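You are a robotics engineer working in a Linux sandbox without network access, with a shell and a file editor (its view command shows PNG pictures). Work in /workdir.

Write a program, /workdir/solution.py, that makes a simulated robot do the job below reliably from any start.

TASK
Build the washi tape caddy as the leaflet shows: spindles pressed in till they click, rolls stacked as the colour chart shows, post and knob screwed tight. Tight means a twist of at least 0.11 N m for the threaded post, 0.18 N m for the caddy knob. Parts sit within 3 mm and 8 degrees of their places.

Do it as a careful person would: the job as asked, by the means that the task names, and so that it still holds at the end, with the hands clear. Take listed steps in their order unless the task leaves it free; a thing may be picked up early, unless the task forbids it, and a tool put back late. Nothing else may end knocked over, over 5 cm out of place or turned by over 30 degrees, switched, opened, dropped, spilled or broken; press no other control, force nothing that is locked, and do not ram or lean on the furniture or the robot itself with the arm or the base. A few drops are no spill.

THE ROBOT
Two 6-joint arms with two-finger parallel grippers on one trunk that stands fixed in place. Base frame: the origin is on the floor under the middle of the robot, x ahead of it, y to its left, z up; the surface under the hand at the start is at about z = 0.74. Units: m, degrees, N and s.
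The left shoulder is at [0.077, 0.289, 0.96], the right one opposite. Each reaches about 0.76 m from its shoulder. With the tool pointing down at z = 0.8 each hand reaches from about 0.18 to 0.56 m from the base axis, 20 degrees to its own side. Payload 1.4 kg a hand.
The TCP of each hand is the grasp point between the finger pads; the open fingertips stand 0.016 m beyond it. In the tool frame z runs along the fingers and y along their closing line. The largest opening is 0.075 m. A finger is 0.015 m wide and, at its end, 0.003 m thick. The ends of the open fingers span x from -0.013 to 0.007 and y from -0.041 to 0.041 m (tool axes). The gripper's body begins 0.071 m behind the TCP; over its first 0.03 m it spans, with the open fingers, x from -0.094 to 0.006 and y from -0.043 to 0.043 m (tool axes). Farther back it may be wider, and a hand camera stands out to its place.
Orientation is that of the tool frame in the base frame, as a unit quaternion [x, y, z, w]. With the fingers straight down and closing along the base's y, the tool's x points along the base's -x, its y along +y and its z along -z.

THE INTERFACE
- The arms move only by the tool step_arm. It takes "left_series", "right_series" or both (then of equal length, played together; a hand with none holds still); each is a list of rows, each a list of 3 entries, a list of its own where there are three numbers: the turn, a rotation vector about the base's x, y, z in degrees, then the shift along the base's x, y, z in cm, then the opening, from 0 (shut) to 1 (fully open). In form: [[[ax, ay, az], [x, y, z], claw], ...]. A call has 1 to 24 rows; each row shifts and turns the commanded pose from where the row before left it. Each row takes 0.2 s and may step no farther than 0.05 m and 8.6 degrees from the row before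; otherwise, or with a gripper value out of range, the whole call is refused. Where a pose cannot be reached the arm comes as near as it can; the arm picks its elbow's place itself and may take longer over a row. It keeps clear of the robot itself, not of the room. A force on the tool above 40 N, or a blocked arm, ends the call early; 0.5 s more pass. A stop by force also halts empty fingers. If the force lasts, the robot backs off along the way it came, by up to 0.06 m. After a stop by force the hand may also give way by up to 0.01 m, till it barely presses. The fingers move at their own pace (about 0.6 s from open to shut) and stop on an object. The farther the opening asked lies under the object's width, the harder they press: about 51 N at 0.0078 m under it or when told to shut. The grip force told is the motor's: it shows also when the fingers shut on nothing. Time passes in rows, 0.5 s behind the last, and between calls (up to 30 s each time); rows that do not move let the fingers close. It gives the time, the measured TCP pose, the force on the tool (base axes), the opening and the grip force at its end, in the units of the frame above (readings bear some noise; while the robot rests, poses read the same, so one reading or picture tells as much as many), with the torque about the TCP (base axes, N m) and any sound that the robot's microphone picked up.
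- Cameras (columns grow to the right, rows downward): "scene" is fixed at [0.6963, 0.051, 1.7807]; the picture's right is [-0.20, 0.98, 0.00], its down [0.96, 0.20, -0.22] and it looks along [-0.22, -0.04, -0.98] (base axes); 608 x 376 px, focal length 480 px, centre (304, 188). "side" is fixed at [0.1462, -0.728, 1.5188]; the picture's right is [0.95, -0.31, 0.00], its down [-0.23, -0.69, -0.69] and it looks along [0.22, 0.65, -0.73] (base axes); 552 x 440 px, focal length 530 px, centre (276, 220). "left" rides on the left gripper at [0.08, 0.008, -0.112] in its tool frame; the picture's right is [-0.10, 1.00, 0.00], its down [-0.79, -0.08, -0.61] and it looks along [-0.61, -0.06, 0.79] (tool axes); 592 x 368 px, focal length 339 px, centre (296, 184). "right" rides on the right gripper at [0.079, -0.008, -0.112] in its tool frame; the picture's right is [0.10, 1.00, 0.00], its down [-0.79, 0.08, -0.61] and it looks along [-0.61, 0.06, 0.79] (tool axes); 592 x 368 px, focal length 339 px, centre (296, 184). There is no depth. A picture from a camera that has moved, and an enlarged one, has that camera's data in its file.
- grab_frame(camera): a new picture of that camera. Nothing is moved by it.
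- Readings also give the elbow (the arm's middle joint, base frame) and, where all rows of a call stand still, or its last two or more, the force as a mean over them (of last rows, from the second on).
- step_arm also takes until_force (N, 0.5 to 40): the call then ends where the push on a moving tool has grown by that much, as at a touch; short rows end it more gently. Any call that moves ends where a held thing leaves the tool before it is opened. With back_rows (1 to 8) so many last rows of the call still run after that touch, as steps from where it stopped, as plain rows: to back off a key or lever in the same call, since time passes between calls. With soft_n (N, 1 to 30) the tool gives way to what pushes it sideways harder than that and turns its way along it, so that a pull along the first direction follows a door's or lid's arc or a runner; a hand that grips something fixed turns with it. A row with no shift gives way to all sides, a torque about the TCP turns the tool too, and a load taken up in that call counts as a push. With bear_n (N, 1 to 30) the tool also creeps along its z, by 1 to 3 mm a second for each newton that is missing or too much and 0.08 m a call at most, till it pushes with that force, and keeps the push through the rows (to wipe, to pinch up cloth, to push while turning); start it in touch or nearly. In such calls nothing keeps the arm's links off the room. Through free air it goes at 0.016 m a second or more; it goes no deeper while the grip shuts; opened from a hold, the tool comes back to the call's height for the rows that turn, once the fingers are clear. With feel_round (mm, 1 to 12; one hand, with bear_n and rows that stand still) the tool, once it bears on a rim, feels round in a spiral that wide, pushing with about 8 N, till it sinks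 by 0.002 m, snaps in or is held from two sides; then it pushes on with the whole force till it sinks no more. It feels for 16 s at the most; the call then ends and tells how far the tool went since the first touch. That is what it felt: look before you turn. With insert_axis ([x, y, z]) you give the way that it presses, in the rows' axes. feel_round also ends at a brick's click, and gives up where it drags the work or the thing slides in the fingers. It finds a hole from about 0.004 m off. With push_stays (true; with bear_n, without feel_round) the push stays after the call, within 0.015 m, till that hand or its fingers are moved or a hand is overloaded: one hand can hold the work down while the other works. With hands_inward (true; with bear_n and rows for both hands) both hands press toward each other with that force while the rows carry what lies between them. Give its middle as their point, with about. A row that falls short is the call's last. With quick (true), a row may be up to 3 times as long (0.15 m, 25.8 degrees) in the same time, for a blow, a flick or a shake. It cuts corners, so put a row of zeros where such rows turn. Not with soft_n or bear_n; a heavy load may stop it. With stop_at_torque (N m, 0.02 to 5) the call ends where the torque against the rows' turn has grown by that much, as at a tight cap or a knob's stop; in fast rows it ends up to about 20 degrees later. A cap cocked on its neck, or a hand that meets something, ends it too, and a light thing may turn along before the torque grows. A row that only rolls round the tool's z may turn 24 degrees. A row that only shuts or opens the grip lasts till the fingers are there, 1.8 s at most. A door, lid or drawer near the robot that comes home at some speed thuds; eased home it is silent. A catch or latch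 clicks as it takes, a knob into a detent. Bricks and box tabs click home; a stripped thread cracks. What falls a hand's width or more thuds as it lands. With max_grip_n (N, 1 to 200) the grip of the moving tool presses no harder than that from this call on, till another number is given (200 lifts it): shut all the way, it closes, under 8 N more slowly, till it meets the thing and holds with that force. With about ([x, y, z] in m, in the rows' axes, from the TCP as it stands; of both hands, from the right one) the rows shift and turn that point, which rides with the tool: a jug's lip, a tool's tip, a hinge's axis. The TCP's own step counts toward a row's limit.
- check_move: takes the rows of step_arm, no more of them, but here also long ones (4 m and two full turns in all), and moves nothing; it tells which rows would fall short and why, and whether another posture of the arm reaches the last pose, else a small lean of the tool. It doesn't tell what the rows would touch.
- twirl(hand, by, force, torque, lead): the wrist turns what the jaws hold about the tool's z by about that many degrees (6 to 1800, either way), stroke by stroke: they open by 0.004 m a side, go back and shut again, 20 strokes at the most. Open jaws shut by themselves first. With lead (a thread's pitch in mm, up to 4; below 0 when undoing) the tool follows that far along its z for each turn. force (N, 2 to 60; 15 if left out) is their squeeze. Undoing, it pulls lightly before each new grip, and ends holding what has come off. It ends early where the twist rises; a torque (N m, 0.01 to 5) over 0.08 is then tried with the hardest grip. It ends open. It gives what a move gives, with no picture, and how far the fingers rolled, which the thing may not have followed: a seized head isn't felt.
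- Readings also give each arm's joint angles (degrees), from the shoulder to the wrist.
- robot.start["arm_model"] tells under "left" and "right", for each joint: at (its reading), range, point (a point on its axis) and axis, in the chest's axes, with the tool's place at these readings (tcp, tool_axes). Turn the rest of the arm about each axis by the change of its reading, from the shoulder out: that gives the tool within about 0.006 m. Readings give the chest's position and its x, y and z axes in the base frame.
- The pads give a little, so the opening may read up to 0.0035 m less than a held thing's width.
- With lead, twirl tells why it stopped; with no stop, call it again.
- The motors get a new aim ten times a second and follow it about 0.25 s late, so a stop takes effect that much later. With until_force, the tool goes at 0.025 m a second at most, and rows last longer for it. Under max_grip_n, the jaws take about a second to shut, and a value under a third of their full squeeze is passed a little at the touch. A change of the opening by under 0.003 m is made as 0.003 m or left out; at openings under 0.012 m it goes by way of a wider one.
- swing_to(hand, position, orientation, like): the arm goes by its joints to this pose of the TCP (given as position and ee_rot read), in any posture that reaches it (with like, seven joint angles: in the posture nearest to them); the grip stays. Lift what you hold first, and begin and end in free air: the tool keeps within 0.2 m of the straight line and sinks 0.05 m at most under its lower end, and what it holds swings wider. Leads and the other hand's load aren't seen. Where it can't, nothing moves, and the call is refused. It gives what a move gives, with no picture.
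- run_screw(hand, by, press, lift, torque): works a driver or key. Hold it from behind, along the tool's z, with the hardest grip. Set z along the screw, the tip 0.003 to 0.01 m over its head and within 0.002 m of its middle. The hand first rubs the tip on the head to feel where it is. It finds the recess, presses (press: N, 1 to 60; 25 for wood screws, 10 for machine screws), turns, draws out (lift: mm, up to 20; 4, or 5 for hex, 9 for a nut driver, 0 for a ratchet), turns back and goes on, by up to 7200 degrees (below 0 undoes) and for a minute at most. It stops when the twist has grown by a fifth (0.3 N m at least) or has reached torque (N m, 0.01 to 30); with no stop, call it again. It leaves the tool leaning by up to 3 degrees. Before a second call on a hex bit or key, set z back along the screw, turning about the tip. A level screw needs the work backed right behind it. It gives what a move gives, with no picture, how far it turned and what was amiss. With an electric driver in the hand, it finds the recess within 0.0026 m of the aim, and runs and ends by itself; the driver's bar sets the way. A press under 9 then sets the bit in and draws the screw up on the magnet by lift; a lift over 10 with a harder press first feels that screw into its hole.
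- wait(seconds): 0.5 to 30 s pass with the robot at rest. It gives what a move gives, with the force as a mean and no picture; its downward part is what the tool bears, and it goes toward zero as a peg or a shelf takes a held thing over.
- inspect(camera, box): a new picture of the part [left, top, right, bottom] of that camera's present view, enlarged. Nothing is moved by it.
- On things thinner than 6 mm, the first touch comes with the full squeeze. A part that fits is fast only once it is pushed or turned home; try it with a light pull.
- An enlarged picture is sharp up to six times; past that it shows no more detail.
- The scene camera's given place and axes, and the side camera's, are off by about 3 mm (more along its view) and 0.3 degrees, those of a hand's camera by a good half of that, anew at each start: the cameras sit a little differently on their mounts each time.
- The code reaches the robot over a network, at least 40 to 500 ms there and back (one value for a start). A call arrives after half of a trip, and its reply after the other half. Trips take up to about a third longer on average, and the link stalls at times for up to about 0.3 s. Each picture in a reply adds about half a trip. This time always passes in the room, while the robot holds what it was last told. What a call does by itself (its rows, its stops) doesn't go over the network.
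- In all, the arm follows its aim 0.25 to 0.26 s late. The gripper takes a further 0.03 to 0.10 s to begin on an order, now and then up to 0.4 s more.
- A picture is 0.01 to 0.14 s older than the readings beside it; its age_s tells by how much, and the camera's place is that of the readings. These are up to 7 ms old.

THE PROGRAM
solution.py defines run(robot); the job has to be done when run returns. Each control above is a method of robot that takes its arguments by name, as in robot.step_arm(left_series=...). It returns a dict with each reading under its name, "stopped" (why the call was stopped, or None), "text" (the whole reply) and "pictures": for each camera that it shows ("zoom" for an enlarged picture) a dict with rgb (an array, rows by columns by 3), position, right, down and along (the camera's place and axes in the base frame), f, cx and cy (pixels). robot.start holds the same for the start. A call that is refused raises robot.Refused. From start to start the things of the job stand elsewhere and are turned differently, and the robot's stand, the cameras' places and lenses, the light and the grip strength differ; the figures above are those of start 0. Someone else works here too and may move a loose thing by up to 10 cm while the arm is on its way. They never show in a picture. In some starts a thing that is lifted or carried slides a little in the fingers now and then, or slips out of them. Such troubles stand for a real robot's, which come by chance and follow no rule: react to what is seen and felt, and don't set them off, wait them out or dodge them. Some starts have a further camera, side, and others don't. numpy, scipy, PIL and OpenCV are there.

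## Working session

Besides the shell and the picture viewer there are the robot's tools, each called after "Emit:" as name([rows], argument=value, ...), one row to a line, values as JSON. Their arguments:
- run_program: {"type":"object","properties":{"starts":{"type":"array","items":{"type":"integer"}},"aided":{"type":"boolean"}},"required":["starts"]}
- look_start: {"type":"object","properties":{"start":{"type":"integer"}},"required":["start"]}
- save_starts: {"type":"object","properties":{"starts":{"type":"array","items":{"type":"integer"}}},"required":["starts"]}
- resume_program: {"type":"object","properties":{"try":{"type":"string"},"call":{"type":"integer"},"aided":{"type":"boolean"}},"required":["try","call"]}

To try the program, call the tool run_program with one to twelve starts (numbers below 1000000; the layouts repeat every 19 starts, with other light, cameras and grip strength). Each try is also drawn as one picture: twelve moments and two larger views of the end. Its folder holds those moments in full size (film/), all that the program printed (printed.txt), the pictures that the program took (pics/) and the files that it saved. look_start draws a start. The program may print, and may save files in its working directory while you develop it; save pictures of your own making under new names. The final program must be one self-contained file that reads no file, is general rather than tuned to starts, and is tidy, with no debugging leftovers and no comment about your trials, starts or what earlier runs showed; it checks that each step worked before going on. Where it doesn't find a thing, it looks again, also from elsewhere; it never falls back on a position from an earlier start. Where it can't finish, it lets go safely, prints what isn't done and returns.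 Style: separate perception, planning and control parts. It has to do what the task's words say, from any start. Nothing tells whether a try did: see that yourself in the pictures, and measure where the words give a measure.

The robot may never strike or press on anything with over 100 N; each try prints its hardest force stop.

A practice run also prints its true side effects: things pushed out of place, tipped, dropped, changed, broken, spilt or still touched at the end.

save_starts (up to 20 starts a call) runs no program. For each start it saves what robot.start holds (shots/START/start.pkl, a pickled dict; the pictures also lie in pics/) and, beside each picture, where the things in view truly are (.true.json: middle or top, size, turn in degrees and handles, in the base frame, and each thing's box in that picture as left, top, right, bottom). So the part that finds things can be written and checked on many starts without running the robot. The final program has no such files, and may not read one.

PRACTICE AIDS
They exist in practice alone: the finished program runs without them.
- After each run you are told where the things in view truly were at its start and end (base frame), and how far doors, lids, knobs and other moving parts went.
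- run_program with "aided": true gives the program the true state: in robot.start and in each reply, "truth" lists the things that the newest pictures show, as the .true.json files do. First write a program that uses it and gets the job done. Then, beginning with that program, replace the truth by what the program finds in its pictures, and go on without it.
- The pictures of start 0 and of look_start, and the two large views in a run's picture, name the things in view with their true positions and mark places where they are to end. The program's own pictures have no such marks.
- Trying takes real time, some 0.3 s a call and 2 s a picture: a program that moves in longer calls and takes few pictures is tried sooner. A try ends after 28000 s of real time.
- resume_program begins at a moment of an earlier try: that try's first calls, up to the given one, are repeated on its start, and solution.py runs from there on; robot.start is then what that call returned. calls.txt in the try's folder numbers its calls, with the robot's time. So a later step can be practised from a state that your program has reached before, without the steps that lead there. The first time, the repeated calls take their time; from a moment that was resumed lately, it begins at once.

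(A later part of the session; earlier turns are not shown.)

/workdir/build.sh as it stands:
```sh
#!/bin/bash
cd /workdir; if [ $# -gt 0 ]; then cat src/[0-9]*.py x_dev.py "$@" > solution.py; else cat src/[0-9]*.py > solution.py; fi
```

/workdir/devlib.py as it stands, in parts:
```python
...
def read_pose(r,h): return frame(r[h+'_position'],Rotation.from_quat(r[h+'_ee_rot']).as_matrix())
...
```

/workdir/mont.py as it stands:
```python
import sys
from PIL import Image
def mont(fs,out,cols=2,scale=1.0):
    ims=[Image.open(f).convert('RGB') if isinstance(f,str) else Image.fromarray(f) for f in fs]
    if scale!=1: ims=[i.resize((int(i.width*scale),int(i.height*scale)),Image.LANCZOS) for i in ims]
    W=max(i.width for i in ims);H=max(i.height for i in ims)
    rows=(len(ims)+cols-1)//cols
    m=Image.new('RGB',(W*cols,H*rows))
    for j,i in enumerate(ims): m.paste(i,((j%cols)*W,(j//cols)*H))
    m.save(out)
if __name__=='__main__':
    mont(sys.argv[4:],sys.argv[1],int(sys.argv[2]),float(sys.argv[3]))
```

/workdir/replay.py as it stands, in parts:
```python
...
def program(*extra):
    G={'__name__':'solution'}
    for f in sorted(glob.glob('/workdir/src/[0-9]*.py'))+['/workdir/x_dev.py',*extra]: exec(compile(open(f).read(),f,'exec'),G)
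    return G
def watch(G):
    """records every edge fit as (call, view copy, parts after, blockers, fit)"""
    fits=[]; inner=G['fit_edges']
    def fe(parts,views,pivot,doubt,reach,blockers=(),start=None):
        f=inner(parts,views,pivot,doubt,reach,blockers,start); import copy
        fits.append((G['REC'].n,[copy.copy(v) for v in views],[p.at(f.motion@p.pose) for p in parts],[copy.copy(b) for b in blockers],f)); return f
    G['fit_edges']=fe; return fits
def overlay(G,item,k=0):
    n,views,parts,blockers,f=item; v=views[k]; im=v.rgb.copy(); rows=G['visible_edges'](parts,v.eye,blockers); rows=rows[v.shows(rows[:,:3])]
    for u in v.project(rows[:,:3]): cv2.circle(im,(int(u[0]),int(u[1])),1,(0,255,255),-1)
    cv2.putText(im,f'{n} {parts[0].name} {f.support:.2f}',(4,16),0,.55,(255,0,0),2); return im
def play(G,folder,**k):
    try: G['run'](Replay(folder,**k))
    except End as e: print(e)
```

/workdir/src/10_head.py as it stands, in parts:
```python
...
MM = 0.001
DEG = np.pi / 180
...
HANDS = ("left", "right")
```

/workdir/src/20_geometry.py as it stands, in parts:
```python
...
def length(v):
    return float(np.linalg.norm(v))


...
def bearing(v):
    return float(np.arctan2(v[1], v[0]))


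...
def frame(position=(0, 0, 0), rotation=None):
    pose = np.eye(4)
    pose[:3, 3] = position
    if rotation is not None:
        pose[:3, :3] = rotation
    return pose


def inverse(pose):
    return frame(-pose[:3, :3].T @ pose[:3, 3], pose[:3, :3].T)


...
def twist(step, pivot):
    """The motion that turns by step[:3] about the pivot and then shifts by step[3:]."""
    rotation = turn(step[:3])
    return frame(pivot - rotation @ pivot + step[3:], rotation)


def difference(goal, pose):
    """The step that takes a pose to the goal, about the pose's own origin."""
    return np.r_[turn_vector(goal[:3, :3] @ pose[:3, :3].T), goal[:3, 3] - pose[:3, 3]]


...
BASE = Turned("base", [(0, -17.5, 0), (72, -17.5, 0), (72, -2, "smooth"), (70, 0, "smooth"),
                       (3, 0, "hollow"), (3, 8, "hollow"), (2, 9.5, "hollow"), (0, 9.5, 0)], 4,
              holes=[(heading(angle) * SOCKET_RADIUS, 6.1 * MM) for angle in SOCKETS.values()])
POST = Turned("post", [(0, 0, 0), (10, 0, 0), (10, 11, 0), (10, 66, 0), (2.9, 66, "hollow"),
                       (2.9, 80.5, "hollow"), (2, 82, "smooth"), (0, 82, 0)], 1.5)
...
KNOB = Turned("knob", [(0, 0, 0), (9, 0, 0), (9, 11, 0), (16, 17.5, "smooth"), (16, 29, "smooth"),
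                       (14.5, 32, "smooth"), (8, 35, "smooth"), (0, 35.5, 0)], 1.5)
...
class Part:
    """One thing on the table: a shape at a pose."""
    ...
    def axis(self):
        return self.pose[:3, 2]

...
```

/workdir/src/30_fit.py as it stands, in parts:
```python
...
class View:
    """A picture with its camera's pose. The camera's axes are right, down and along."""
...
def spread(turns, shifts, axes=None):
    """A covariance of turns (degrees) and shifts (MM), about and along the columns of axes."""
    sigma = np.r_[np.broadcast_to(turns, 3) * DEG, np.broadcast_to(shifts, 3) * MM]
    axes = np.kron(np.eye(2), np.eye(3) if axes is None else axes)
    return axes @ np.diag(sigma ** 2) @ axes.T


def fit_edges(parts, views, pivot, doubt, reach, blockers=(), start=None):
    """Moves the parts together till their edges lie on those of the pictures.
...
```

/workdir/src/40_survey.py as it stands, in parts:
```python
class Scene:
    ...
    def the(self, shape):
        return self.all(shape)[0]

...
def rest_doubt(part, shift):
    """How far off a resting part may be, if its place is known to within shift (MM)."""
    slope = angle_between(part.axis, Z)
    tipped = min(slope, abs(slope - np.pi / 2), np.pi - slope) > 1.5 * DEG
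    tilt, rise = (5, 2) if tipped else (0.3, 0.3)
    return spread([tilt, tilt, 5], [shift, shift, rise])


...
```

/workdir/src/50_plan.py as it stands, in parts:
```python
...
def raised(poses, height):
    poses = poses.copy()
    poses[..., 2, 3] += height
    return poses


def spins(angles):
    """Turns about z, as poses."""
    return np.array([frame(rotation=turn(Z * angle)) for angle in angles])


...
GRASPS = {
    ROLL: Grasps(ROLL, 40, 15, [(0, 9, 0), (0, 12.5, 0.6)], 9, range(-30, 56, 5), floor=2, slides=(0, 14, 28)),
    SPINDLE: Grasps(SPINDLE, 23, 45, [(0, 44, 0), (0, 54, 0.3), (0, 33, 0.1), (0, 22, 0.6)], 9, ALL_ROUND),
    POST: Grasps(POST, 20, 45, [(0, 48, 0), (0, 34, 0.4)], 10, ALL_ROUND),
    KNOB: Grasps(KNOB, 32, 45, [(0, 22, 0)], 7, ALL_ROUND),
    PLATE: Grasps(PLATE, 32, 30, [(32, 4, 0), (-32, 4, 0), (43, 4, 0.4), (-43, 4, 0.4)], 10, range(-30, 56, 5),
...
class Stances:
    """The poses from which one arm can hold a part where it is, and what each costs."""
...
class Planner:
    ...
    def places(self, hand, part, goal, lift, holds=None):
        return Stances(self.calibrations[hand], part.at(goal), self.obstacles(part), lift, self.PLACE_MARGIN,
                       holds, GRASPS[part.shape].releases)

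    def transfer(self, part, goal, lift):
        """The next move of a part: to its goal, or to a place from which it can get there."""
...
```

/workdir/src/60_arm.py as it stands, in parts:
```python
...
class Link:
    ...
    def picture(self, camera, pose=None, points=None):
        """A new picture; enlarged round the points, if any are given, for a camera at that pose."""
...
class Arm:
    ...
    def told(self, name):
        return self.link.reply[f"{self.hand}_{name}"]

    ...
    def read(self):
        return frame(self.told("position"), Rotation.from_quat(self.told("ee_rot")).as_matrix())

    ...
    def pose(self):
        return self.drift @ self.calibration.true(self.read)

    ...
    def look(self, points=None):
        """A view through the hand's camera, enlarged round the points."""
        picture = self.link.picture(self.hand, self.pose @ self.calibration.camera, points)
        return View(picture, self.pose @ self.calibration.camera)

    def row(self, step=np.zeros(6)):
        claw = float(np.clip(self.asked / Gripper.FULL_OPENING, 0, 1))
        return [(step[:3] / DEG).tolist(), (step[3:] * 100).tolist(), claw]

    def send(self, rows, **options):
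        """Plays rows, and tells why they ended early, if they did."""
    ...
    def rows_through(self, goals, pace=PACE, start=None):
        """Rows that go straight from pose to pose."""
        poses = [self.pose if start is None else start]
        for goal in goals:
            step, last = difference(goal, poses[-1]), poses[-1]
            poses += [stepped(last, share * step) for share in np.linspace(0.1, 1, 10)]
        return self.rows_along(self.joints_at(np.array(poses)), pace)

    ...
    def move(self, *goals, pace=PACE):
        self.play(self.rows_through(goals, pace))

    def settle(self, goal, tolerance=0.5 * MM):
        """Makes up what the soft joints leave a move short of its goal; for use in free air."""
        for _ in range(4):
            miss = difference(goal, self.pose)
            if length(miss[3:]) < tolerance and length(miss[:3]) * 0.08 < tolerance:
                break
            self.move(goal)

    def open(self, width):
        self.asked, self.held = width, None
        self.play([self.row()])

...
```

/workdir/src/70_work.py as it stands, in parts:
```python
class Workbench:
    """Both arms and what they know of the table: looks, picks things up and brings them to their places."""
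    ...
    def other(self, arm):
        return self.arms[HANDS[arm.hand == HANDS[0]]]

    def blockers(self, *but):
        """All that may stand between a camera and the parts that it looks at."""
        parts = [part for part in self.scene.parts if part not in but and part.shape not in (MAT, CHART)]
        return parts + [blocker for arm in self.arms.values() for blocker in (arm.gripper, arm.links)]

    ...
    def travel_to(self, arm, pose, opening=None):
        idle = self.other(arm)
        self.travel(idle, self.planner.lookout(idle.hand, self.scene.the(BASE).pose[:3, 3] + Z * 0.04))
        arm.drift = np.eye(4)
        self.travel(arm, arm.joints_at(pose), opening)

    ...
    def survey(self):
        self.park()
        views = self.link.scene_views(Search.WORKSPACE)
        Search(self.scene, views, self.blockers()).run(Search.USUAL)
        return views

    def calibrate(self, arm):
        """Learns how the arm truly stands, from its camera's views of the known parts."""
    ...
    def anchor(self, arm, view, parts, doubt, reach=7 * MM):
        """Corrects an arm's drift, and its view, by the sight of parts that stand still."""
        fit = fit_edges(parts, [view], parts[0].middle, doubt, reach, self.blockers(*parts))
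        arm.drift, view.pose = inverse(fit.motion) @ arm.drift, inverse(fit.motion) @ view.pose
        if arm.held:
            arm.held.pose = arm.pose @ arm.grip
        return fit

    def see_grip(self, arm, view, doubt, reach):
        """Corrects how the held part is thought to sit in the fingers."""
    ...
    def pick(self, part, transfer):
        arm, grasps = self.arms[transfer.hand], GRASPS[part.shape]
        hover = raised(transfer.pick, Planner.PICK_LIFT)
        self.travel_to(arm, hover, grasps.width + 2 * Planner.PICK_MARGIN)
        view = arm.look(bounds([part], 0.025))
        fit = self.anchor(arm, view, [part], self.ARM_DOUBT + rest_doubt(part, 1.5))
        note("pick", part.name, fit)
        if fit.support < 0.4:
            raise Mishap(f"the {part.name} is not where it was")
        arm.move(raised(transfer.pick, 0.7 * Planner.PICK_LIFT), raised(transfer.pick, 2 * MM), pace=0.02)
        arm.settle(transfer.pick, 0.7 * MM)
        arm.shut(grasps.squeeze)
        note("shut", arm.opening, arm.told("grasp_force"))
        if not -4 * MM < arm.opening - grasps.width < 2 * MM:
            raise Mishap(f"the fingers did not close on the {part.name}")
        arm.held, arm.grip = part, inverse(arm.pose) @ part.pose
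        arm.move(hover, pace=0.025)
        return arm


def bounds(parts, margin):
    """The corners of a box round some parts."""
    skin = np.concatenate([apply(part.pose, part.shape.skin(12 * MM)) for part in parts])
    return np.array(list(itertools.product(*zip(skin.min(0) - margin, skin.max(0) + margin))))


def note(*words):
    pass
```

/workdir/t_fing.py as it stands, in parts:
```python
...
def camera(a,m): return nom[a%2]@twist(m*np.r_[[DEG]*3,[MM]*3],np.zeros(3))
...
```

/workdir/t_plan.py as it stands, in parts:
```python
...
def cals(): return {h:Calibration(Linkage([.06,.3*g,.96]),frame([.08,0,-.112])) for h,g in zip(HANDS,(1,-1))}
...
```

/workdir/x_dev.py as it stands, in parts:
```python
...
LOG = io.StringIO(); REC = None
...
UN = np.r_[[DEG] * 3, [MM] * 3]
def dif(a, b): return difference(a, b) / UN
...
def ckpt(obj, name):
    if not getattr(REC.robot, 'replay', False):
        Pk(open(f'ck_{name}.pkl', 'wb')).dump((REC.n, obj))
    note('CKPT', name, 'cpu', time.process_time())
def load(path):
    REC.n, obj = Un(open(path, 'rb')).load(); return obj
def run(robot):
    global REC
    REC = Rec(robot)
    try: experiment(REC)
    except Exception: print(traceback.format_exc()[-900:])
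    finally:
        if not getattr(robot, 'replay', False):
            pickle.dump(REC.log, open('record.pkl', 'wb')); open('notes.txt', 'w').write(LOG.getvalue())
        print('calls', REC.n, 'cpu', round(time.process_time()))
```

```bash
cd /workdir && cat > tmp/v.py <<'EOF'
import sys; sys.path.insert(0,'/workdir')
from replay import *
G=program('x_1.py'); F=watch(G); play(G,'runs/009_start'+sys.argv[1])
mont([overlay(G,f) for f in F[-7:-1]],f'tmp/m{sys.argv[1]}.png',3,.8)
EOF
(python3 tmp/v.py 0 >/dev/null & python3 tmp/v.py 2 > /dev/null; wait); python3 mont.py tmp/m.png 1 1 tmp/m0.png tmp/m2.png
```

```text
Traceback (most recent call last):
  File "/workdir/tmp/v.py", line 3, in <module>
    G=program('x_1.py'); F=watch(G); play(G,'runs/009_start'+sys.argv[1])
                                     ~~~~^^^^^^^^^^^^^^^^^^^^^^^^^^^^^^^^
  File "/workdir/replay.py", line 35, in play
    try: G['run'](Replay(folder,**k))
                  ~~~~~~^^^^^^^^^^^^
  File "/workdir/replay.py", line 9, in __init__
    def __init__(s,folder,skip=0,stop=10**9): s.log=pickle.load(open(folder+'/record.pkl','rb')); s.k=skip; s.stop=stop; s.start=unpack(s.log[0][2])
                                                                ~~~~^^^^^^^^^^^^^^^^^^^^^^^^^^^
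FileNotFoundError: [Errno 2] No such file or directory: 'runs/009_start0/record.pkl'
Traceback (most recent call last):
  File "/workdir/tmp/v.py", line 3, in <module>
    G=program('x_1.py'); F=watch(G); play(G,'runs/009_start'+sys.argv[1])
                                     ~~~~^^^^^^^^^^^^^^^^^^^^^^^^^^^^^^^^
  File "/workdir/replay.py", line 35, in play
    try: G['run'](Replay(folder,**k))
                  ~~~~~~^^^^^^^^^^^^
  File "/workdir/replay.py", line 9, in __init__
    def __init__(s,folder,skip=0,stop=10**9): s.log=pickle.load(open(folder+'/record.pkl','rb')); s.k=skip; s.stop=stop; s.start=unpack(s.log[0][2])
                                                                ~~~~^^^^^^^^^^^^^^^^^^^^^^^^^^^
FileNotFoundError: [Errno 2] No such file or directory: 'runs/009_start2/record.pkl'
Traceback (most recent call last):
  File "/workdir/mont.py", line 12, in <module>
    mont(sys.argv[4:],sys.argv[1],int(sys.argv[2]),float(sys.argv[3]))
    ~~~~^^^^^^^^^^^^^^^^^^^^^^^^^^^^^^^^^^^^^^^^^^^^^^^^^^^^^^^^^^^^^^
  File "/workdir/mont.py", line 4, in mont
    ims=[Image.open(f).convert('RGB') if isinstance(f,str) else Image.fromarray(f) for f in fs]
         ~~~~~~~~~~^^^
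FileNotFoundError: [Errno 2] No such file or directory: 'tmp/m2.png'
```

View /workdir/tmp/m.png

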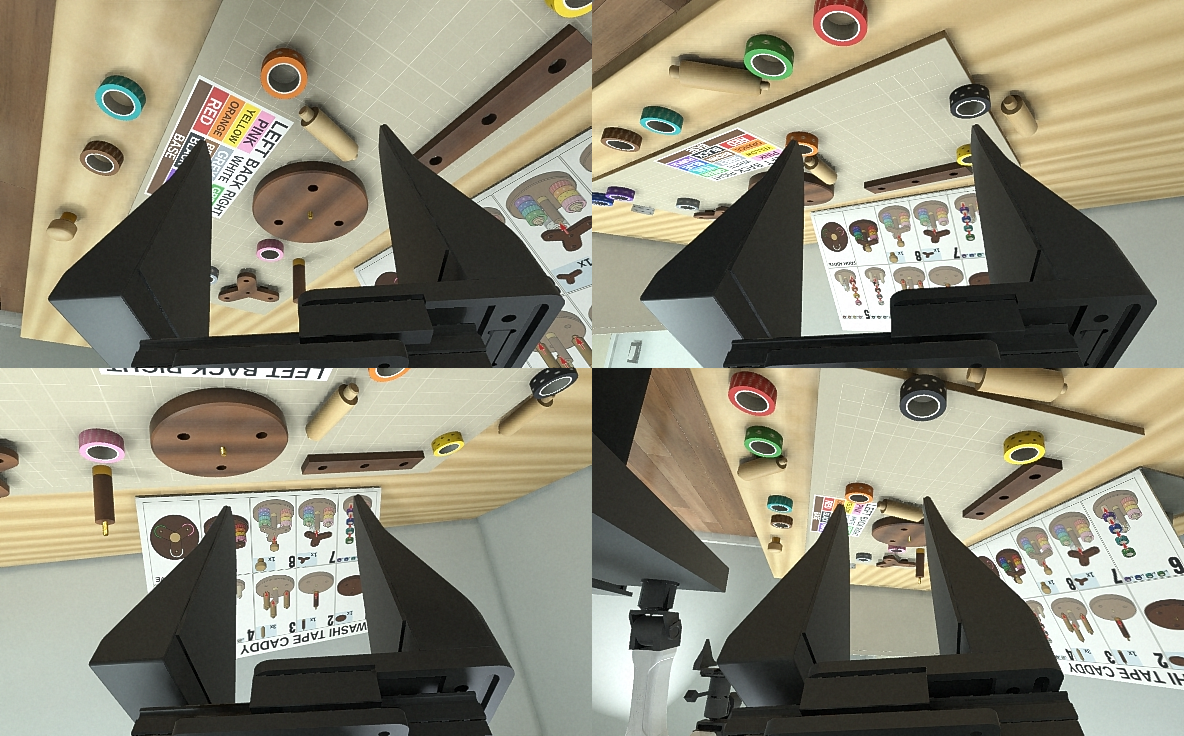

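```bash
cd /workdir && ls -la runs/009_start0 runs/008_start0; tail -5 runs/009_start0/printed.txt; ls runs/009_start0/pics | tail -20 | tr '\n' ' '; tail -8 runs/009_start0/calls.txt
```

```text
runs/008_start0:
total 24496
drwxr-xr-x  4 agent agent     4096 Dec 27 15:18 .
drwxr-xr-x 22 agent agent     4096 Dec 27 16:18 ..
-rw-r--r--  1 agent agent     1224 Jan  1  1970 calls.txt
drwxr-xr-x  2 agent agent     4096 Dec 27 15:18 film
-rw-r--r--  1 agent agent  1637890 Jan  1  1970 film.png
-rw-r--r--  1 agent agent 23387359 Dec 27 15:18 log.pkl
drwxr-xr-x  2 agent agent     4096 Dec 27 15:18 pics
-rw-r--r--  1 agent agent       14 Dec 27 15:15 printed.txt
-rw-r--r--  1 agent agent    28799 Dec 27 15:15 solution.py

runs/009_start0:
total 1716
drwxr-xr-x  4 agent agent    4096 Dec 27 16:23 .
drwxr-xr-x 22 agent agent    4096 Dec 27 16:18 ..
-rw-r--r--  1 agent agent    1220 Jan  1  1970 calls.txt
drwxr-xr-x  2 agent agent    4096 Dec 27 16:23 film
-rw-r--r--  1 agent agent 1639677 Jan  1  1970 film.png
drwxr-xr-x  2 agent agent    4096 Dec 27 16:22 pics
-rw-r--r--  1 agent agent    1133 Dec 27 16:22 printed.txt
-rw-r--r--  1 agent agent   86891 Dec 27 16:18 solution.py
[63] scene sup=0.94/142 d=[-0.1   0.26  0.05 -0.2  -0.22 -1.82] sd=[0.24 0.23 0.09 0.08 0.07 0.54]
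[63] obs3 sup=0.14/9 d=[ 0.02  0.14 -0.    0.47  0.12 -0.09] sd=[1.   0.96 1.   0.41 1.1  1.48]
[63] miss [  0.04  -1.68   0.09   0.49   1.62 -15.7 ]

calls 63 cpu 33
043_right.json 043_right.png 047_right.json 047_right.png 049_right.json 049_right.png 053_right.json 053_right.png 056_right.json 056_right.png 058_right.json 058_right.png 067_zoom.json 067_zoom.png 077_zoom.json 077_zoom.png 078_zoom.json 078_zoom.png 079_zoom.json 079_zoom.png 56 140.0 s step_arm
57 141.0 s step_arm
58 142.5 s step_arm
59 143.9 s step_arm
60 146.1 s step_arm
61 146.1 s inspect
62 146.3 s inspect
63 146.6 s inspect
```

```bash
cd /workdir && find / -name "ck_cal.pkl" -o -name notes.txt -o -name record.pkl 2>/dev/null | grep -v /nix | head; ls -l --time-style=full-iso runs/009_start0/pics/*.png runs/009_start0/film runs/009_start0/solution.py runs/009_start0/printed.txt | awk '{print $7,$9}' | cut -c1-8,19- | tr '\n' ' '; ls runs runs/009_start2; ls /tmp | head -20
```

```text
00:00:00 runs/009_start0/pics/000_left.png 00:00:00 runs/009_start0/pics/000_right.png 00:00:00 runs/009_start0/pics/000_scene.png 00:00:00 runs/009_start0/pics/000_side.png 00:00:00 runs/009_start0/pics/004_zoom.png 00:00:00 runs/009_start0/pics/005_zoom.png 00:00:00 runs/009_start0/pics/006_zoom.png 00:00:00 runs/009_start0/pics/007_zoom.png 00:00:00 runs/009_start0/pics/008_zoom.png 00:00:00 runs/009_start0/pics/009_zoom.png 00:00:00 runs/009_start0/pics/010_zoom.png 00:00:00 runs/009_start0/pics/011_zoom.png 00:00:00 runs/009_start0/pics/012_zoom.png 00:00:00 runs/009_start0/pics/016_left.png 00:00:00 runs/009_start0/pics/019_left.png 00:00:00 runs/009_start0/pics/022_left.png 00:00:00 runs/009_start0/pics/024_left.png 00:00:00 runs/009_start0/pics/028_left.png 00:00:00 runs/009_start0/pics/031_left.png 00:00:00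 runs/009_start0/pics/033_left.png 00:00:00 runs/009_start0/pics/041_right.png 00:00:00 runs/009_start0/pics/043_right.png 00:00:00 runs/009_start0/pics/047_right.png 00:00:00 runs/009_start0/pics/049_right.png 00:00:00 runs/009_start0/pics/053_right.png 00:00:00 runs/009_start0/pics/056_right.png 00:00:00 runs/009_start0/pics/058_right.png 00:00:00 runs/009_start0/pics/067_zoom.png 00:00:00 runs/009_start0/pics/077_zoom.png 00:00:00 runs/009_start0/pics/078_zoom.png 00:00:00 runs/009_start0/pics/079_zoom.png 16:22:31 runs/009_start0/printed.txt 16:18:16 runs/009_start0/solution.py       00:00:00 00_0s.png 00:00:00 01_34s.png 00:00:00 02_39s.png 00:00:00 03_55s.png 00:00:00 04_63s.png 00:00:00 05_77s.png 00:00:00 06_83s.png 00:00:00 07_106s.png 00:00:00 08_113s.png 00:00:00 09_129s.png 00:00:00 10_136s.png 00:00:00 11_147s.png runs:
002_start7
003_start8
004_start0
005_start0
005_start18
005_start9
006_start13
007_start13
008_start0
008_start1
008_start2
008_start3
008_start4
008_start5
008_start6
008_start7
008_start8
008_start9
009_start0
009_start2

runs/009_start2:
calls.txt
film
film.png
pics
printed.txt
solution.py
bash_jobs.1000
bash_tool_ac9b419e-0f24-4714-a997-c4216139bc0a
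```

```bash
cd /workdir && sed -i "s/if not getattr(REC.robot, 'replay', False):/if getattr(REC.robot, 'replay', False) is not True:/; s/if not getattr(robot, 'replay', False):/if getattr(robot, 'replay', False) is not True:/" x_dev.py && python3 mont.py tmp/m.png 4 0.62 $(ls runs/009_start0/pics/*zoom.png | tail -4) $(ls runs/009_start2/pics/*zoom.png | tail -4)
```

```text
(no output)
```

View /workdir/tmp/m.png

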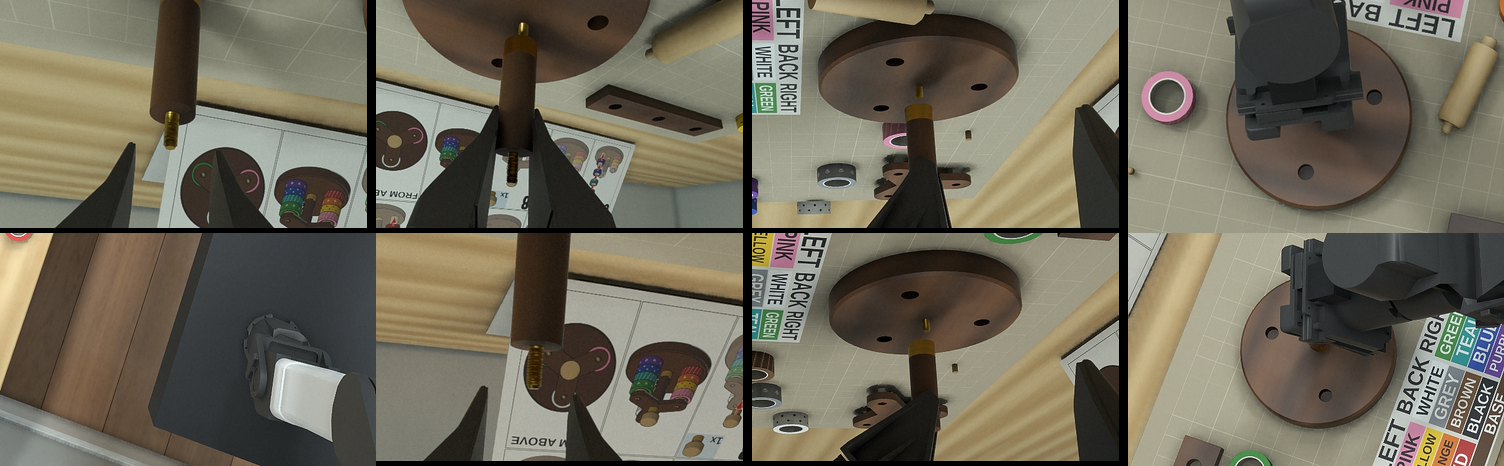

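```bash
cd /workdir && cat > tmp/d.py <<'EOF'
import sys; sys.path.insert(0,'/workdir')
from t_plan import *
C=cals(); A=np.arange(-180,180,5)*DEG
for shape,z in ((POST,0),(KNOB,.074)):
  G=GRASPS[shape]; leans=np.round([np.degrees(np.arctan2(h[0,2],-h[2,2])) for h in G.holds])
  for b in ((.44,.08),(.49,.03),(.54,-.07),(.54,.08),(.59,-.07),(.64,-.07)):
    for h in HANDS:
        S=Stances(C[h],Part(shape,frame([*b,.7665+z])),[],.012,4*MM,turns=spins(A))
        print(shape.name,b,h[0],{int(l):int((S.costs[leans==l][0]<2.5).sum()*5) for l in range(0,76,10)})
EOF
python3 tmp/d.py
```

```text
post (0.44, 0.08) l {0: 245, 10: 235, 20: 225, 30: 215, 40: 205, 50: 185, 60: 175, 70: 155}
post (0.44, 0.08) r {0: 0, 10: 0, 20: 105, 30: 135, 40: 145, 50: 155, 60: 155, 70: 145}
post (0.49, 0.03) l {0: 60, 10: 230, 20: 180, 30: 175, 40: 170, 50: 170, 60: 160, 70: 160}
post (0.49, 0.03) r {0: 0, 10: 0, 20: 90, 30: 130, 40: 140, 50: 150, 60: 150, 70: 150}
post (0.54, -0.07) l {0: 0, 10: 0, 20: 0, 30: 0, 40: 90, 50: 110, 60: 120, 70: 130}
post (0.54, -0.07) r {0: 0, 10: 0, 20: 120, 30: 145, 40: 155, 50: 155, 60: 155, 70: 150}
post (0.54, 0.08) l {0: 5, 10: 0, 20: 130, 30: 155, 40: 155, 50: 155, 60: 155, 70: 155}
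post (0.54, 0.08) r {0: 0, 10: 0, 20: 0, 30: 0, 40: 80, 50: 105, 60: 120, 70: 130}
post (0.59, -0.07) l {0: 0, 10: 0, 20: 0, 30: 0, 40: 0, 50: 75, 60: 95, 70: 115}
post (0.59, -0.07) r {0: 0, 10: 0, 20: 0, 30: 80, 40: 115, 50: 130, 60: 135, 70: 140}
post (0.64, -0.07) l {0: 0, 10: 0, 20: 0, 30: 0, 40: 0, 50: 0, 60: 70, 70: 90}
post (0.64, -0.07) r {0: 0, 10: 0, 20: 0, 30: 0, 40: 65, 50: 100, 60: 110, 70: 120}
knob (0.44, 0.08) l {0: 245, 10: 235, 20: 225, 30: 215, 40: 195, 50: 185, 60: 175, 70: 155}
knob (0.44, 0.08) r {0: 0, 10: 0, 20: 55, 30: 125, 40: 135, 50: 145, 60: 145, 70: 145}
knob (0.49, 0.03) l {0: 30, 10: 0, 20: 150, 30: 160, 40: 160, 50: 160, 60: 160, 70: 160}
knob (0.49, 0.03) r {0: 0, 10: 0, 20: 0, 30: 120, 40: 140, 50: 140, 60: 150, 70: 150}
knob (0.54, -0.07) l {0: 0, 10: 0, 20: 0, 30: 0, 40: 70, 50: 100, 60: 120, 70: 130}
knob (0.54, -0.07) r {0: 0, 10: 0, 20: 75, 30: 130, 40: 145, 50: 145, 60: 150, 70: 150}
knob (0.54, 0.08) l {0: 0, 10: 0, 20: 90, 30: 135, 40: 145, 50: 150, 60: 155, 70: 150}
knob (0.54, 0.08) r {0: 0, 10: 0, 20: 0, 30: 0, 40: 65, 50: 100, 60: 115, 70: 125}
knob (0.59, -0.07) l {0: 0, 10: 0, 20: 0, 30: 0, 40: 0, 50: 65, 60: 95, 70: 105}
knob (0.59, -0.07) r {0: 0, 10: 0, 20: 0, 30: 55, 40: 105, 50: 120, 60: 130, 70: 135}
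knob (0.64, -0.07) l {0: 0, 10: 0, 20: 0, 30: 0, 40: 0, 50: 0, 60: 60, 70: 80}
knob (0.64, -0.07) r {0: 0, 10: 0, 20: 0, 30: 0, 40: 40, 50: 90, 60: 110, 70: 120}
```

```bash
cd /workdir && python3 - <<'EOF'
p='src/40_survey.py'; s=open(p).read()
s=s.replace('''    return spread([tilt, tilt, 5], [shift, shift, rise])''','''    spin = 0.3 if isinstance(part.shape, Turned) and not part.shape.holes and abs(part.axis[2]) > 0.7 else 5
    return spread([tilt, tilt, spin], [shift, shift, rise])''')
open(p,'w').write(s)
p='src/70_work.py'; s=open(p).read()
s=s.replace('''        arm.move(hover, pace=0.025)
        return arm
''','''        arm.move(hover, pace=0.025)
        return arm

    # ---- Putting in place

    def see_assembly(self):
        """Follows the base, which is loose, in the scene camera."""
        base = self.assembly[0]
        view = View(self.link.picture("scene", None, bounds(self.assembly, 0.02)))
        fit = fit_edges(self.assembly, [view], base.pose[:3, 3], spread([0.05, 0.05, 3], [3, 3, 0.1]), 5 * MM,
                        self.blockers(*self.assembly))
        note("assembly", fit)
        if fit.support > 0.5:
            for part in self.assembly:
                part.pose = fit.motion @ part.pose
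        return fit

    def see_held(self, arm, from_side):
        """Finds how the held part stands to the assembly, by the hand's camera and by the other hand's."""
        part = arm.held
        points = np.r_[bounds([part], 5 * MM), bounds(self.assembly[:1], 2 * MM)]
        view = arm.look(points)
        fits = [self.see_grip(arm, view, ((0.5, 1.5, 0.5), (1.5, 0.4, 1.5)), 4 * MM),
                self.anchor(arm, view, self.assembly, self.ARM_DOUBT)]
        if from_side:
            watcher = self.other(arm)
            view = watcher.look(points)
            fits.append(self.anchor(watcher, view, self.assembly, spread(0.4, 4), 8 * MM))
            doubt = spread((0.2, 2, 0.2), (2, 0.1, 2), arm.pose[:3, :3])
            fits.append(fit_edges([part], [view], part.middle, doubt, 3 * MM, self.blockers(part)))
            part.pose = fits[-1].motion @ part.pose
            arm.grip = inverse(arm.pose) @ part.pose
        for fit in fits:
            note("  held", fit)

    def align(self, arm, goal, tolerance, from_side):
        """Brings the held part to a pose in free air, as the cameras see it."""
        for _ in range(5):
            self.see_held(arm, from_side)
            miss = difference(goal, arm.held.pose)
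            note("align", miss / UN)
            if length(miss[3:5]) < tolerance and length(miss[:2]) < 1.2 * DEG and abs(miss[5]) < 1.5 * MM:
                return
            arm.settle(goal @ inverse(arm.grip), 0.25 * MM)
''')
open(p,'w').write(s)
EOF
cat > x_lib.py <<'EOF'
def st(arm, *w):
    r = arm.link.reply
    note(*w, 'part', (arm.pose @ arm.grip)[:3, 3] / MM - W0 if arm.grip is not None else '', 'yaw %.0f' % (bearing(arm.pose[:3, 1]) / DEG), 'F', arm.told('wrist_force'), 'T', arm.told('torque'), 'w', arm.opening, r['stopped'] or '')
def side(W, arm, part):
    o = W.other(arm); base = W.assembly[0]
    v = o.look(np.r_[bounds([part], .005), bounds([base], .003)]); f = W.anchor(o, v, W.assembly, spread([.2, .2, 2], 3), 5*MM)
    g = fit_edges([part], [v], part.middle, spread((.2, 2, .2), (2, .3, 3)), 5*MM, W.blockers(part))
    note('   side: base', f); note('   side: part', dif(g.motion @ part.pose, base.pose @ frame(rotation=(inverse(base.pose) @ part.pose)[:3, :3])), g.support, 'tilt', (g.motion @ part.pose)[:2, 2] / DEG)
def arc(pose, centre, angle, n=12, sink=0):
    return [twist(np.r_[0, 0, angle * s, 0, 0, -sink * s], centre) @ pose for s in np.linspace(0, 1, n + 1)[1:]]
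EOF
cat > x_1.py <<'EOF'
def experiment(robot):
    global W0
    W = Workbench(robot)
    W.survey(); note('parts', len(W.scene.parts))
    for arm in W.arms.values():
        v = W.calibrate(arm); note('cal', len(v), arm.calibration.values / np.r_[[DEG]*9, [MM]*3, [DEG]*3, [MM]*3])
    ckpt(W, 'cal')
    base, post = W.scene.the(BASE), W.scene.the(POST); W.assembly = [base]; W0 = base.pose[:3, 3] / MM
    T = W.planner.transfer(post, base.pose, .025); note('plan', T.hand, T.cost)
    arm = W.pick(post, T)
    S = W.planner.places(arm.hand, post, base.pose, .025, inverse(arm.grip)[None])
    W.travel_to(arm, raised(S.pose(0), .018)); W.target = S.pose(0) @ arm.grip
    ckpt(W, 'hover')
    W.align(arm, raised(W.target, .0125), .35*MM, True)
    ckpt(W, 'aligned')
    for k in range(8):
        arm.send([arm.row(np.r_[0, 0, 0, 0, 0, -2*MM]), arm.row(), arm.row()]); st(arm, 'down', 2*k+2)
    side(W, arm, post)
    ckpt(W, 'touch')
    for k in range(4):
        arm.send(arm.rows_through(arc(arm.pose, base.pose[:3, 3], -12*DEG, 2)) + [arm.row()]); st(arm, 'turn')
    side(W, arm, post)
    arm.send([arm.row(np.r_[0, 0, 0, 0, 0, 8*MM]), arm.row(), arm.row()]); st(arm, 'up')
    arm.open(.028); st(arm, 'open'); side(W, arm, post)
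    print(LOG.getvalue()[-4500:])
EOF
./build.sh x_lib.py x_1.py
```

```text
(no output)
```

Emit:
run_program(starts=[0,2])

```text
start 0: the program ran to its end; ended at 188 s after 107 calls; force stops 0; side effects: none; picture: runs/010_start0/film.png
truly, at the start (base frame, m): black washi roll middle [0.438, 0.281, 0.756], turned 133.0 degrees; brown washi roll middle [0.303, -0.131, 0.747], turned -73.0 degrees; grey washi roll middle [0.496, -0.311, 0.756], turned -29.0 degrees; white washi roll middle [0.477, -0.446, 0.752], turned 140.0 degrees; red washi roll middle [0.293, 0.229, 0.747], turned -82.0 degrees; orange washi roll middle [0.419, 0.069, 0.756], turned -58.0 degrees; yellow washi roll middle [0.564, 0.243, 0.756], turned -114.0 degrees; pink washi roll middle [0.549, -0.189, 0.756], turned 125.0 degrees; purple washi roll middle [0.395, -0.348, 0.756], turned -98.0 degrees; blue washi roll middle [0.391, -0.416, 0.756], turned 116.0 degrees; teal washi roll middle [0.304, -0.038, 0.747], turned -8.0 degrees; green washi roll middle [0.295, 0.15, 0.747], turned 109.0 degrees; three-armed plate middle [0.589, -0.32, 0.761], turned -90.0 degrees; threaded post middle [0.61, -0.205, 0.79], turned 90.0 degrees; spindle middle [0.506, 0.318, 0.751], turned 95.0 degrees; spindle middle [0.492, 0.038, 0.761], turned -104.0 degrees
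truly, at the end (base frame, m): black washi roll middle [0.438, 0.281, 0.756], turned 133.0 degrees; brown washi roll middle [0.303, -0.131, 0.747], turned -73.0 degrees; grey washi roll middle [0.496, -0.311, 0.756], turned -29.0 degrees; white washi roll middle [0.477, -0.446, 0.752], turned 140.0 degrees; red washi roll middle [0.293, 0.229, 0.747], turned -82.0 degrees; orange washi roll middle [0.419, 0.069, 0.756], turned -58.0 degrees; yellow washi roll middle [0.564, 0.243, 0.756], turned -114.0 degrees; pink washi roll middle [0.549, -0.189, 0.756], turned 125.0 degrees; purple washi roll middle [0.395, -0.348, 0.756], turned -98.0 degrees; blue washi roll middle [0.391, -0.416, 0.756], turned 116.0 degrees; teal washi roll middle [0.304, -0.038, 0.747], turned -8.0 degrees; green washi roll middle [0.295, 0.15, 0.747], turned 109.0 degrees; three-armed plate middle [0.589, -0.32, 0.761], turned -90.0 degrees; threaded post middle [0.539, -0.069, 0.812], turned 62.0 degrees; spindle middle [0.506, 0.318, 0.751], turned 95.0 degrees; spindle middle [0.492, 0.038, 0.761], turned -104.0 degrees
.06 0.11 0.08]
[80] align [-0.22  0.03 -0.04 -0.89  0.41 -0.45]
[86]   held sup=0.65/148 d=[-0.14  0.63  0.    1.04  0.5  -0.46] sd=[0.19 0.26 0.5  0.25 0.17 0.11]
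[86]   held sup=0.92/132 d=[-0.03  0.03 -0.03  0.01  0.09 -0.5 ] sd=[0.1  0.11 0.16 0.13 0.12 0.11]
[86]   held sup=0.87/226 d=[-0.   -0.01  0.    0.06  0.06  0.03] sd=[0.06 0.06 0.14 0.08 0.34 0.16]
[86]   held sup=0.74/103 d=[ 0.34 -0.64 -0.   -0.9  -0.52  0.45] sd=[0.21 0.15 0.2  0.06 0.11 0.07]
[86] align [-0.33  0.07 -0.   -1.06  0.01 -1.53]
[90] CKPT aligned cpu 37.73
[91] down 2 part [-0.74 -0.05  9.65] yaw 120 F [0.8, 0.3, 0.4] T [-0.01, 0.04, 0.03] w 0.0186 
[92] down 4 part [-1.19  0.21  8.85] yaw 120 F [-0.4, 0.1, 0.3] T [-0.03, 0.02, 0.0] w 0.0186 
[93] down 6 part [-1.01  0.22  6.68] yaw 120 F [-0.6, -0.2, 1.4] T [-0.04, -0.01, -0.01] w 0.0186 
[94] down 8 part [-0.82 -0.47  5.6 ] yaw 120 F [0.3, -0.4, 0.0] T [-0.03, 0.06, 0.01] w 0.0186 
[95] down 10 part [ 0.37 -0.68  4.  ] yaw 120 F [-4.9, -1.8, 2.8] T [-0.01, 0.09, -0.02] w 0.0186 
[96] down 12 part [-0.03  0.02  3.59] yaw 120 F [-5.4, -2.2, 5.3] T [-0.03, 0.09, 0.04] w 0.0186 
[97] down 14 part [-0.04  0.01  3.2 ] yaw 120 F [1.7, 0.5, 8.2] T [-0.07, 0.11, -0.03] w 0.0186 
[98] down 16 part [-0.04  0.21  2.7 ] yaw 120 F [-0.3, -1.1, 11.4] T [-0.09, 0.17, -0.01] w 0.0186 
[99]    side: base sup=0.89/212 d=[ 0.02 -0.   -0.02  0.6   0.46 -0.19] sd=[0.06 0.06 0.13 0.08 0.33 0.16]
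[99]    side: part [-0.02  0.75  0.   -0.18  0.09  4.06] 0.6719 tilt [ 0.57 -0.3 ]
[99] CKPT touch cpu 37.91
[100] turn part [0.61 0.22 2.58] yaw 108 F [-4.1, -1.6, 10.8] T [-0.05, 0.24, 0.06] w 0.0186 
[101] turn part [ 0.78 -0.34  1.92] yaw 96 F [-11.7, -6.4, 10.7] T [0.3, -0.3, 0.11] w 0.0186 
[102] turn part [ 1.54 -1.6   2.36] yaw 84 F [-8.1, -4.5, 8.1] T [0.17, 0.08, 0.04] w 0.0186 
[103] turn part [ 1.46 -1.82  2.37] yaw 72 F [-5.8, -2.6, 7.4] T [0.11, 0.01, 0.05] w 0.0186 
[104]    side: base sup=0.90/213 d=[ 0.01 -0.02 -0.01  0.58  0.24  0.11] sd=[0.06 0.06 0.14 0.08 0.33 0.16]
[104]    side: part [ 0.01  1.32 -0.    0.39 -1.92  3.31] 0.6968 tilt [0.42 0.62]
[105] up part [ 0.77 -1.83  4.58] yaw 72 F [-4.5, -3.6, -0.9] T [-0.06, -0.17, 0.01] w 0.0186 
[106] open part [-0.24 -2.14  4.09] yaw 72 F [2.7, 2.6, 0.1] T [-0.07, -0.05, 0.02] w 0.0276 
[107]    side: base sup=0.86/216 d=[ 0.01 -0.01  0.05 -1.63  0.42  0.04] sd=[0.06 0.06 0.14 0.08 0.34 0.16]
[107]    side: part [ 0.02  0.54 -0.    0.43 -1.91  3.29] 0.6809 tilt [0.09 0.45]

calls 107 cpu 38

start 2: the program ran to its end; ended at 225 s after 104 calls; force stops 0; side effects: none; picture: runs/010_start2/film.png
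truly, at the start (base frame, m): black washi roll middle [0.625, 0.343, 0.747], turned 148.0 degrees; brown washi roll middle [0.519, -0.207, 0.756], turned 114.0 degrees; grey washi roll middle [0.533, -0.289, 0.756], turned -27.0 degrees; white washi roll middle [0.572, -0.382, 0.756], turned 54.0 degrees; red washi roll middle [0.388, 0.286, 0.747], turned -56.0 degrees; orange washi roll middle [0.44, 0.173, 0.753], turned 159.0 degrees; yellow washi roll middle [0.477, 0.301, 0.753], turned 76.0 degrees; pink washi roll middle [0.441, -0.185, 0.754], turned -129.0 degrees; purple washi roll middle [0.396, -0.301, 0.747], turned 157.0 degrees; blue washi roll middle [0.407, -0.394, 0.747], turned -111.0 degrees; teal washi roll middle [0.394, -0.039, 0.747], turned -156.0 degrees; green washi roll middle [0.659, 0.058, 0.756], turned 98.0 degrees; three-armed plate middle [0.689, -0.32, 0.761], turned -90.0 degrees; threaded post middle [0.71, -0.205, 0.79], turned 90.0 degrees; spindle middle [0.481, 0.229, 0.76], turned 120.0 degrees; spindle middle [0.498, 0.15, 0.76], turned -38.0 degrees
truly, at the end (base frame, m): black washi roll middle [0.625, 0.343, 0.747], turned 148.0 degrees; brown washi roll middle [0.519, -0.207, 0.756], turned 115.0 degrees; grey washi roll middle [0.533, -0.289, 0.756], turned -27.0 degrees; white washi roll middle [0.572, -0.382, 0.756], turned 54.0 degrees; red washi roll middle [0.388, 0.286, 0.747], turned -56.0 degrees; orange washi roll middle [0.44, 0.173, 0.753], turned 159.0 degrees; yellow washi roll middle [0.477, 0.301, 0.753], turned 76.0 degrees; pink washi roll middle [0.441, -0.185, 0.754], turned -129.0 degrees; purple washi roll middle [0.396, -0.301, 0.747], turned 157.0 degrees; blue washi roll middle [0.407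, -0.394, 0.747], turned -111.0 degrees; teal washi roll middle [0.394, -0.039, 0.747], turned -156.0 degrees; green washi roll middle [0.659, 0.058, 0.756], turned 98.0 degrees; three-armed plate middle [0.689, -0.32, 0.761], turned -90.0 degrees; threaded post middle [0.642, -0.069, 0.812], turned 52.0 degrees; spindle middle [0.486, 0.237, 0.761], turned 58.0 degrees; spindle middle [0.506, 0.148, 0.761], turned -14.0 degrees
sd=[0.19 0.14 0.2  0.06 0.1  0.07]
[77] align [-0.15 -0.15  0.14  0.63  0.17  1.05]
[83]   held sup=0.68/141 d=[-0.28  0.91 -0.    0.2   0.06  0.13] sd=[0.23 0.47 0.5  0.24 0.12 0.06]
[83]   held sup=0.78/126 d=[ 0.04 -0.05 -0.14  0.67 -1.15 -0.16] sd=[0.08 0.1  0.22 0.24 0.18 0.11]
[83]   held sup=0.91/231 d=[ 0.    0.01 -0.02  0.12 -0.09 -0.12] sd=[0.06 0.06 0.13 0.12 0.36 0.17]
[83]   held sup=0.80/113 d=[ 0.33 -0.94  0.    0.05  0.01 -0.3 ] sd=[0.18 0.14 0.2  0.06 0.1  0.07]
[83] align [-0.22 -0.01 -0.17  0.6  -1.11  0.28]
[87] CKPT aligned cpu 36.79
[88] down 2 part [-0.53 -0.59 12.33] yaw 110 F [0.3, 0.0, 0.8] T [0.01, 0.02, 0.01] w 0.0188 
[89] down 4 part [-0.44 -0.87  9.19] yaw 110 F [-2.1, -0.6, 1.0] T [0.03, 0.04, -0.02] w 0.0188 
[90] down 6 part [-0.53 -0.48  6.79] yaw 110 F [-3.2, -1.2, 0.3] T [-0.05, 0.04, -0.01] w 0.0188 
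[91] down 8 part [-0.31 -0.89  4.78] yaw 110 F [-4.1, -1.0, 1.3] T [-0.02, 0.04, -0.01] w 0.0188 
[92] down 10 part [-0.46  0.31  3.74] yaw 110 F [-1.2, 0.4, 0.6] T [0.03, 0.12, 0.03] w 0.0188 
[93] down 12 part [ 0.21 -0.47  3.68] yaw 110 F [-0.9, -0.3, 2.7] T [0.09, 0.21, 0.02] w 0.0188 
[94] down 14 part [1.56 0.9  2.85] yaw 110 F [-3.8, -1.1, 2.5] T [0.06, 0.22, -0.03] w 0.0188 
[95] down 16 part [1.78 1.12 2.39] yaw 110 F [-3.4, -1.3, 4.5] T [0.01, 0.21, -0.02] w 0.0188 
[96]    side: base sup=0.94/221 d=[-0.06 -0.08  1.92  2.08  1.62  0.54] sd=[0.06 0.06 0.13 0.12 0.33 0.16]
[96]    side: part [-0.01  0.2  -0.   -0.18  0.97  4.52] 0.7348 tilt [-0.21 -0.29]
[96] CKPT touch cpu 36.97
[97] turn part [2.43 0.34 2.58] yaw 98 F [-6.4, -3.8, 4.1] T [0.13, -0.1, 0.07] w 0.0188 
[98] turn part [ 3.59 -0.18  2.49] yaw 86 F [-6.5, -2.8, 3.2] T [0.16, 0.0, 0.05] w 0.0188 
[99] turn part [ 3.67 -0.88  2.81] yaw 74 F [0.5, -0.7, 3.5] T [0.1, 0.16, 0.04] w 0.0188 
[100] turn part [ 4.32 -1.73  3.22] yaw 62 F [8.4, 5.5, 3.6] T [0.04, 0.28, 0.01] w 0.0188 
[101]    side: base sup=0.93/221 d=[ 0.01 -0.    1.29  1.87 -0.35  0.01] sd=[0.06 0.06 0.14 0.11 0.33 0.16]
[101]    side: part [ 0.01  1.37 -0.    0.41 -1.87  3.21] 0.8745 tilt [ 0.29 -0.01]
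[102] up part [ 2.49 -1.19  4.72] yaw 62 F [1.6, 0.6, -3.2] T [-0.08, -0.17, -0.05] w 0.0188 
[103] open part [ 1.24 -1.94  6.25] yaw 62 F [0.8, 1.0, -0.5] T [0.0, -0.03, -0.03] w 0.0281 
[104]    side: base sup=0.92/225 d=[ 0.   -0.   -0.1  -1.98 -0.3   0.03] sd=[0.06 0.06 0.13 0.1  0.35 0.16]
[104]    side: part [-0.02  0.86  0.    0.26 -1.35  3.45] 0.8221 tilt [0.33 0.01]

calls 104 cpu 37
```

```bash
cd /workdir; ls runs/010_start0; cat > tmp/rows.py <<'EOF'
import sys; sys.path.insert(0,'/workdir')
from devlib import *
log=pickle.load(open(sys.argv[1]+'/record.pkl','rb')); a,b=int(sys.argv[2]),int(sys.argv[3]); np.set_printoptions(precision=2,suppress=True,linewidth=200)
for k in range(a,min(b+1,len(log))):
    n,arg,r=log[k]; p=log[k-1][2]
    h='left' if 'left_series' in arg else 'right' if 'right_series' in arg else None
    if h is None: print(k,n,r['time']); continue
    rows=arg[h+'_series']; c=np.sum([x[0]+x[1] for x in rows],0)*[1,1,1,10,10,10]; d=difference(read_pose(r,h),read_pose(p,h))/np.r_[[DEG]*3,[MM]*3]
    print(k,h[0],len(rows),r['time'],'cmd',c,'got',d,'dq',(np.array(r[h+'_joint angles'])-p[h+'_joint angles'])[[0,1,3,4,5,6]].round(1))
EOF
python3 tmp/rows.py runs/010_start0 52 94; grep align runs/010_start*/notes.txt
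```

```text
calls.txt
ck_aligned.pkl
ck_cal.pkl
ck_hover.pkl
ck_touch.pkl
film
film.png
notes.txt
pics
printed.txt
record.pkl
solution.py
runs/010_start0/notes.txt:[62] align [ 0.07 -0.26  0.14  1.41  4.39 -5.16]
runs/010_start0/notes.txt:[68] align [-0.19 -0.   -0.16  0.07 -0.53  1.19]
runs/010_start0/notes.txt:[74] align [-0.17  0.14 -0.15 -0.85 -1.92 -2.18]
runs/010_start0/notes.txt:[80] align [-0.22  0.03 -0.04 -0.89  0.41 -0.45]
runs/010_start0/notes.txt:[86] align [-0.33  0.07 -0.   -1.06  0.01 -1.53]
runs/010_start0/notes.txt:[90] CKPT aligned cpu 37.73
runs/010_start2/notes.txt:[59] align [-0.02  0.04  0.07  2.31  2.42 -6.36]
runs/010_start2/notes.txt:[65] align [-0.22 -0.28 -0.2   0.66 -0.09  1.61]
runs/010_start2/notes.txt:[71] align [-0.06 -0.16  0.29  0.48  1.37  0.41]
runs/010_start2/notes.txt:[77] align [-0.15 -0.15  0.14  0.63  0.17  1.05]
runs/010_start2/notes.txt:[83] align [-0.22 -0.01 -0.17  0.6  -1.11  0.28]
runs/010_start2/notes.txt:[87] CKPT aligned cpu 36.79Traceback (most recent call last):
  File "/workdir/tmp/rows.py", line 7, in <module>
    if h is None: print(k,n,r['time']); continue
                            ~^^^^^^^^
KeyError: 'time'
```

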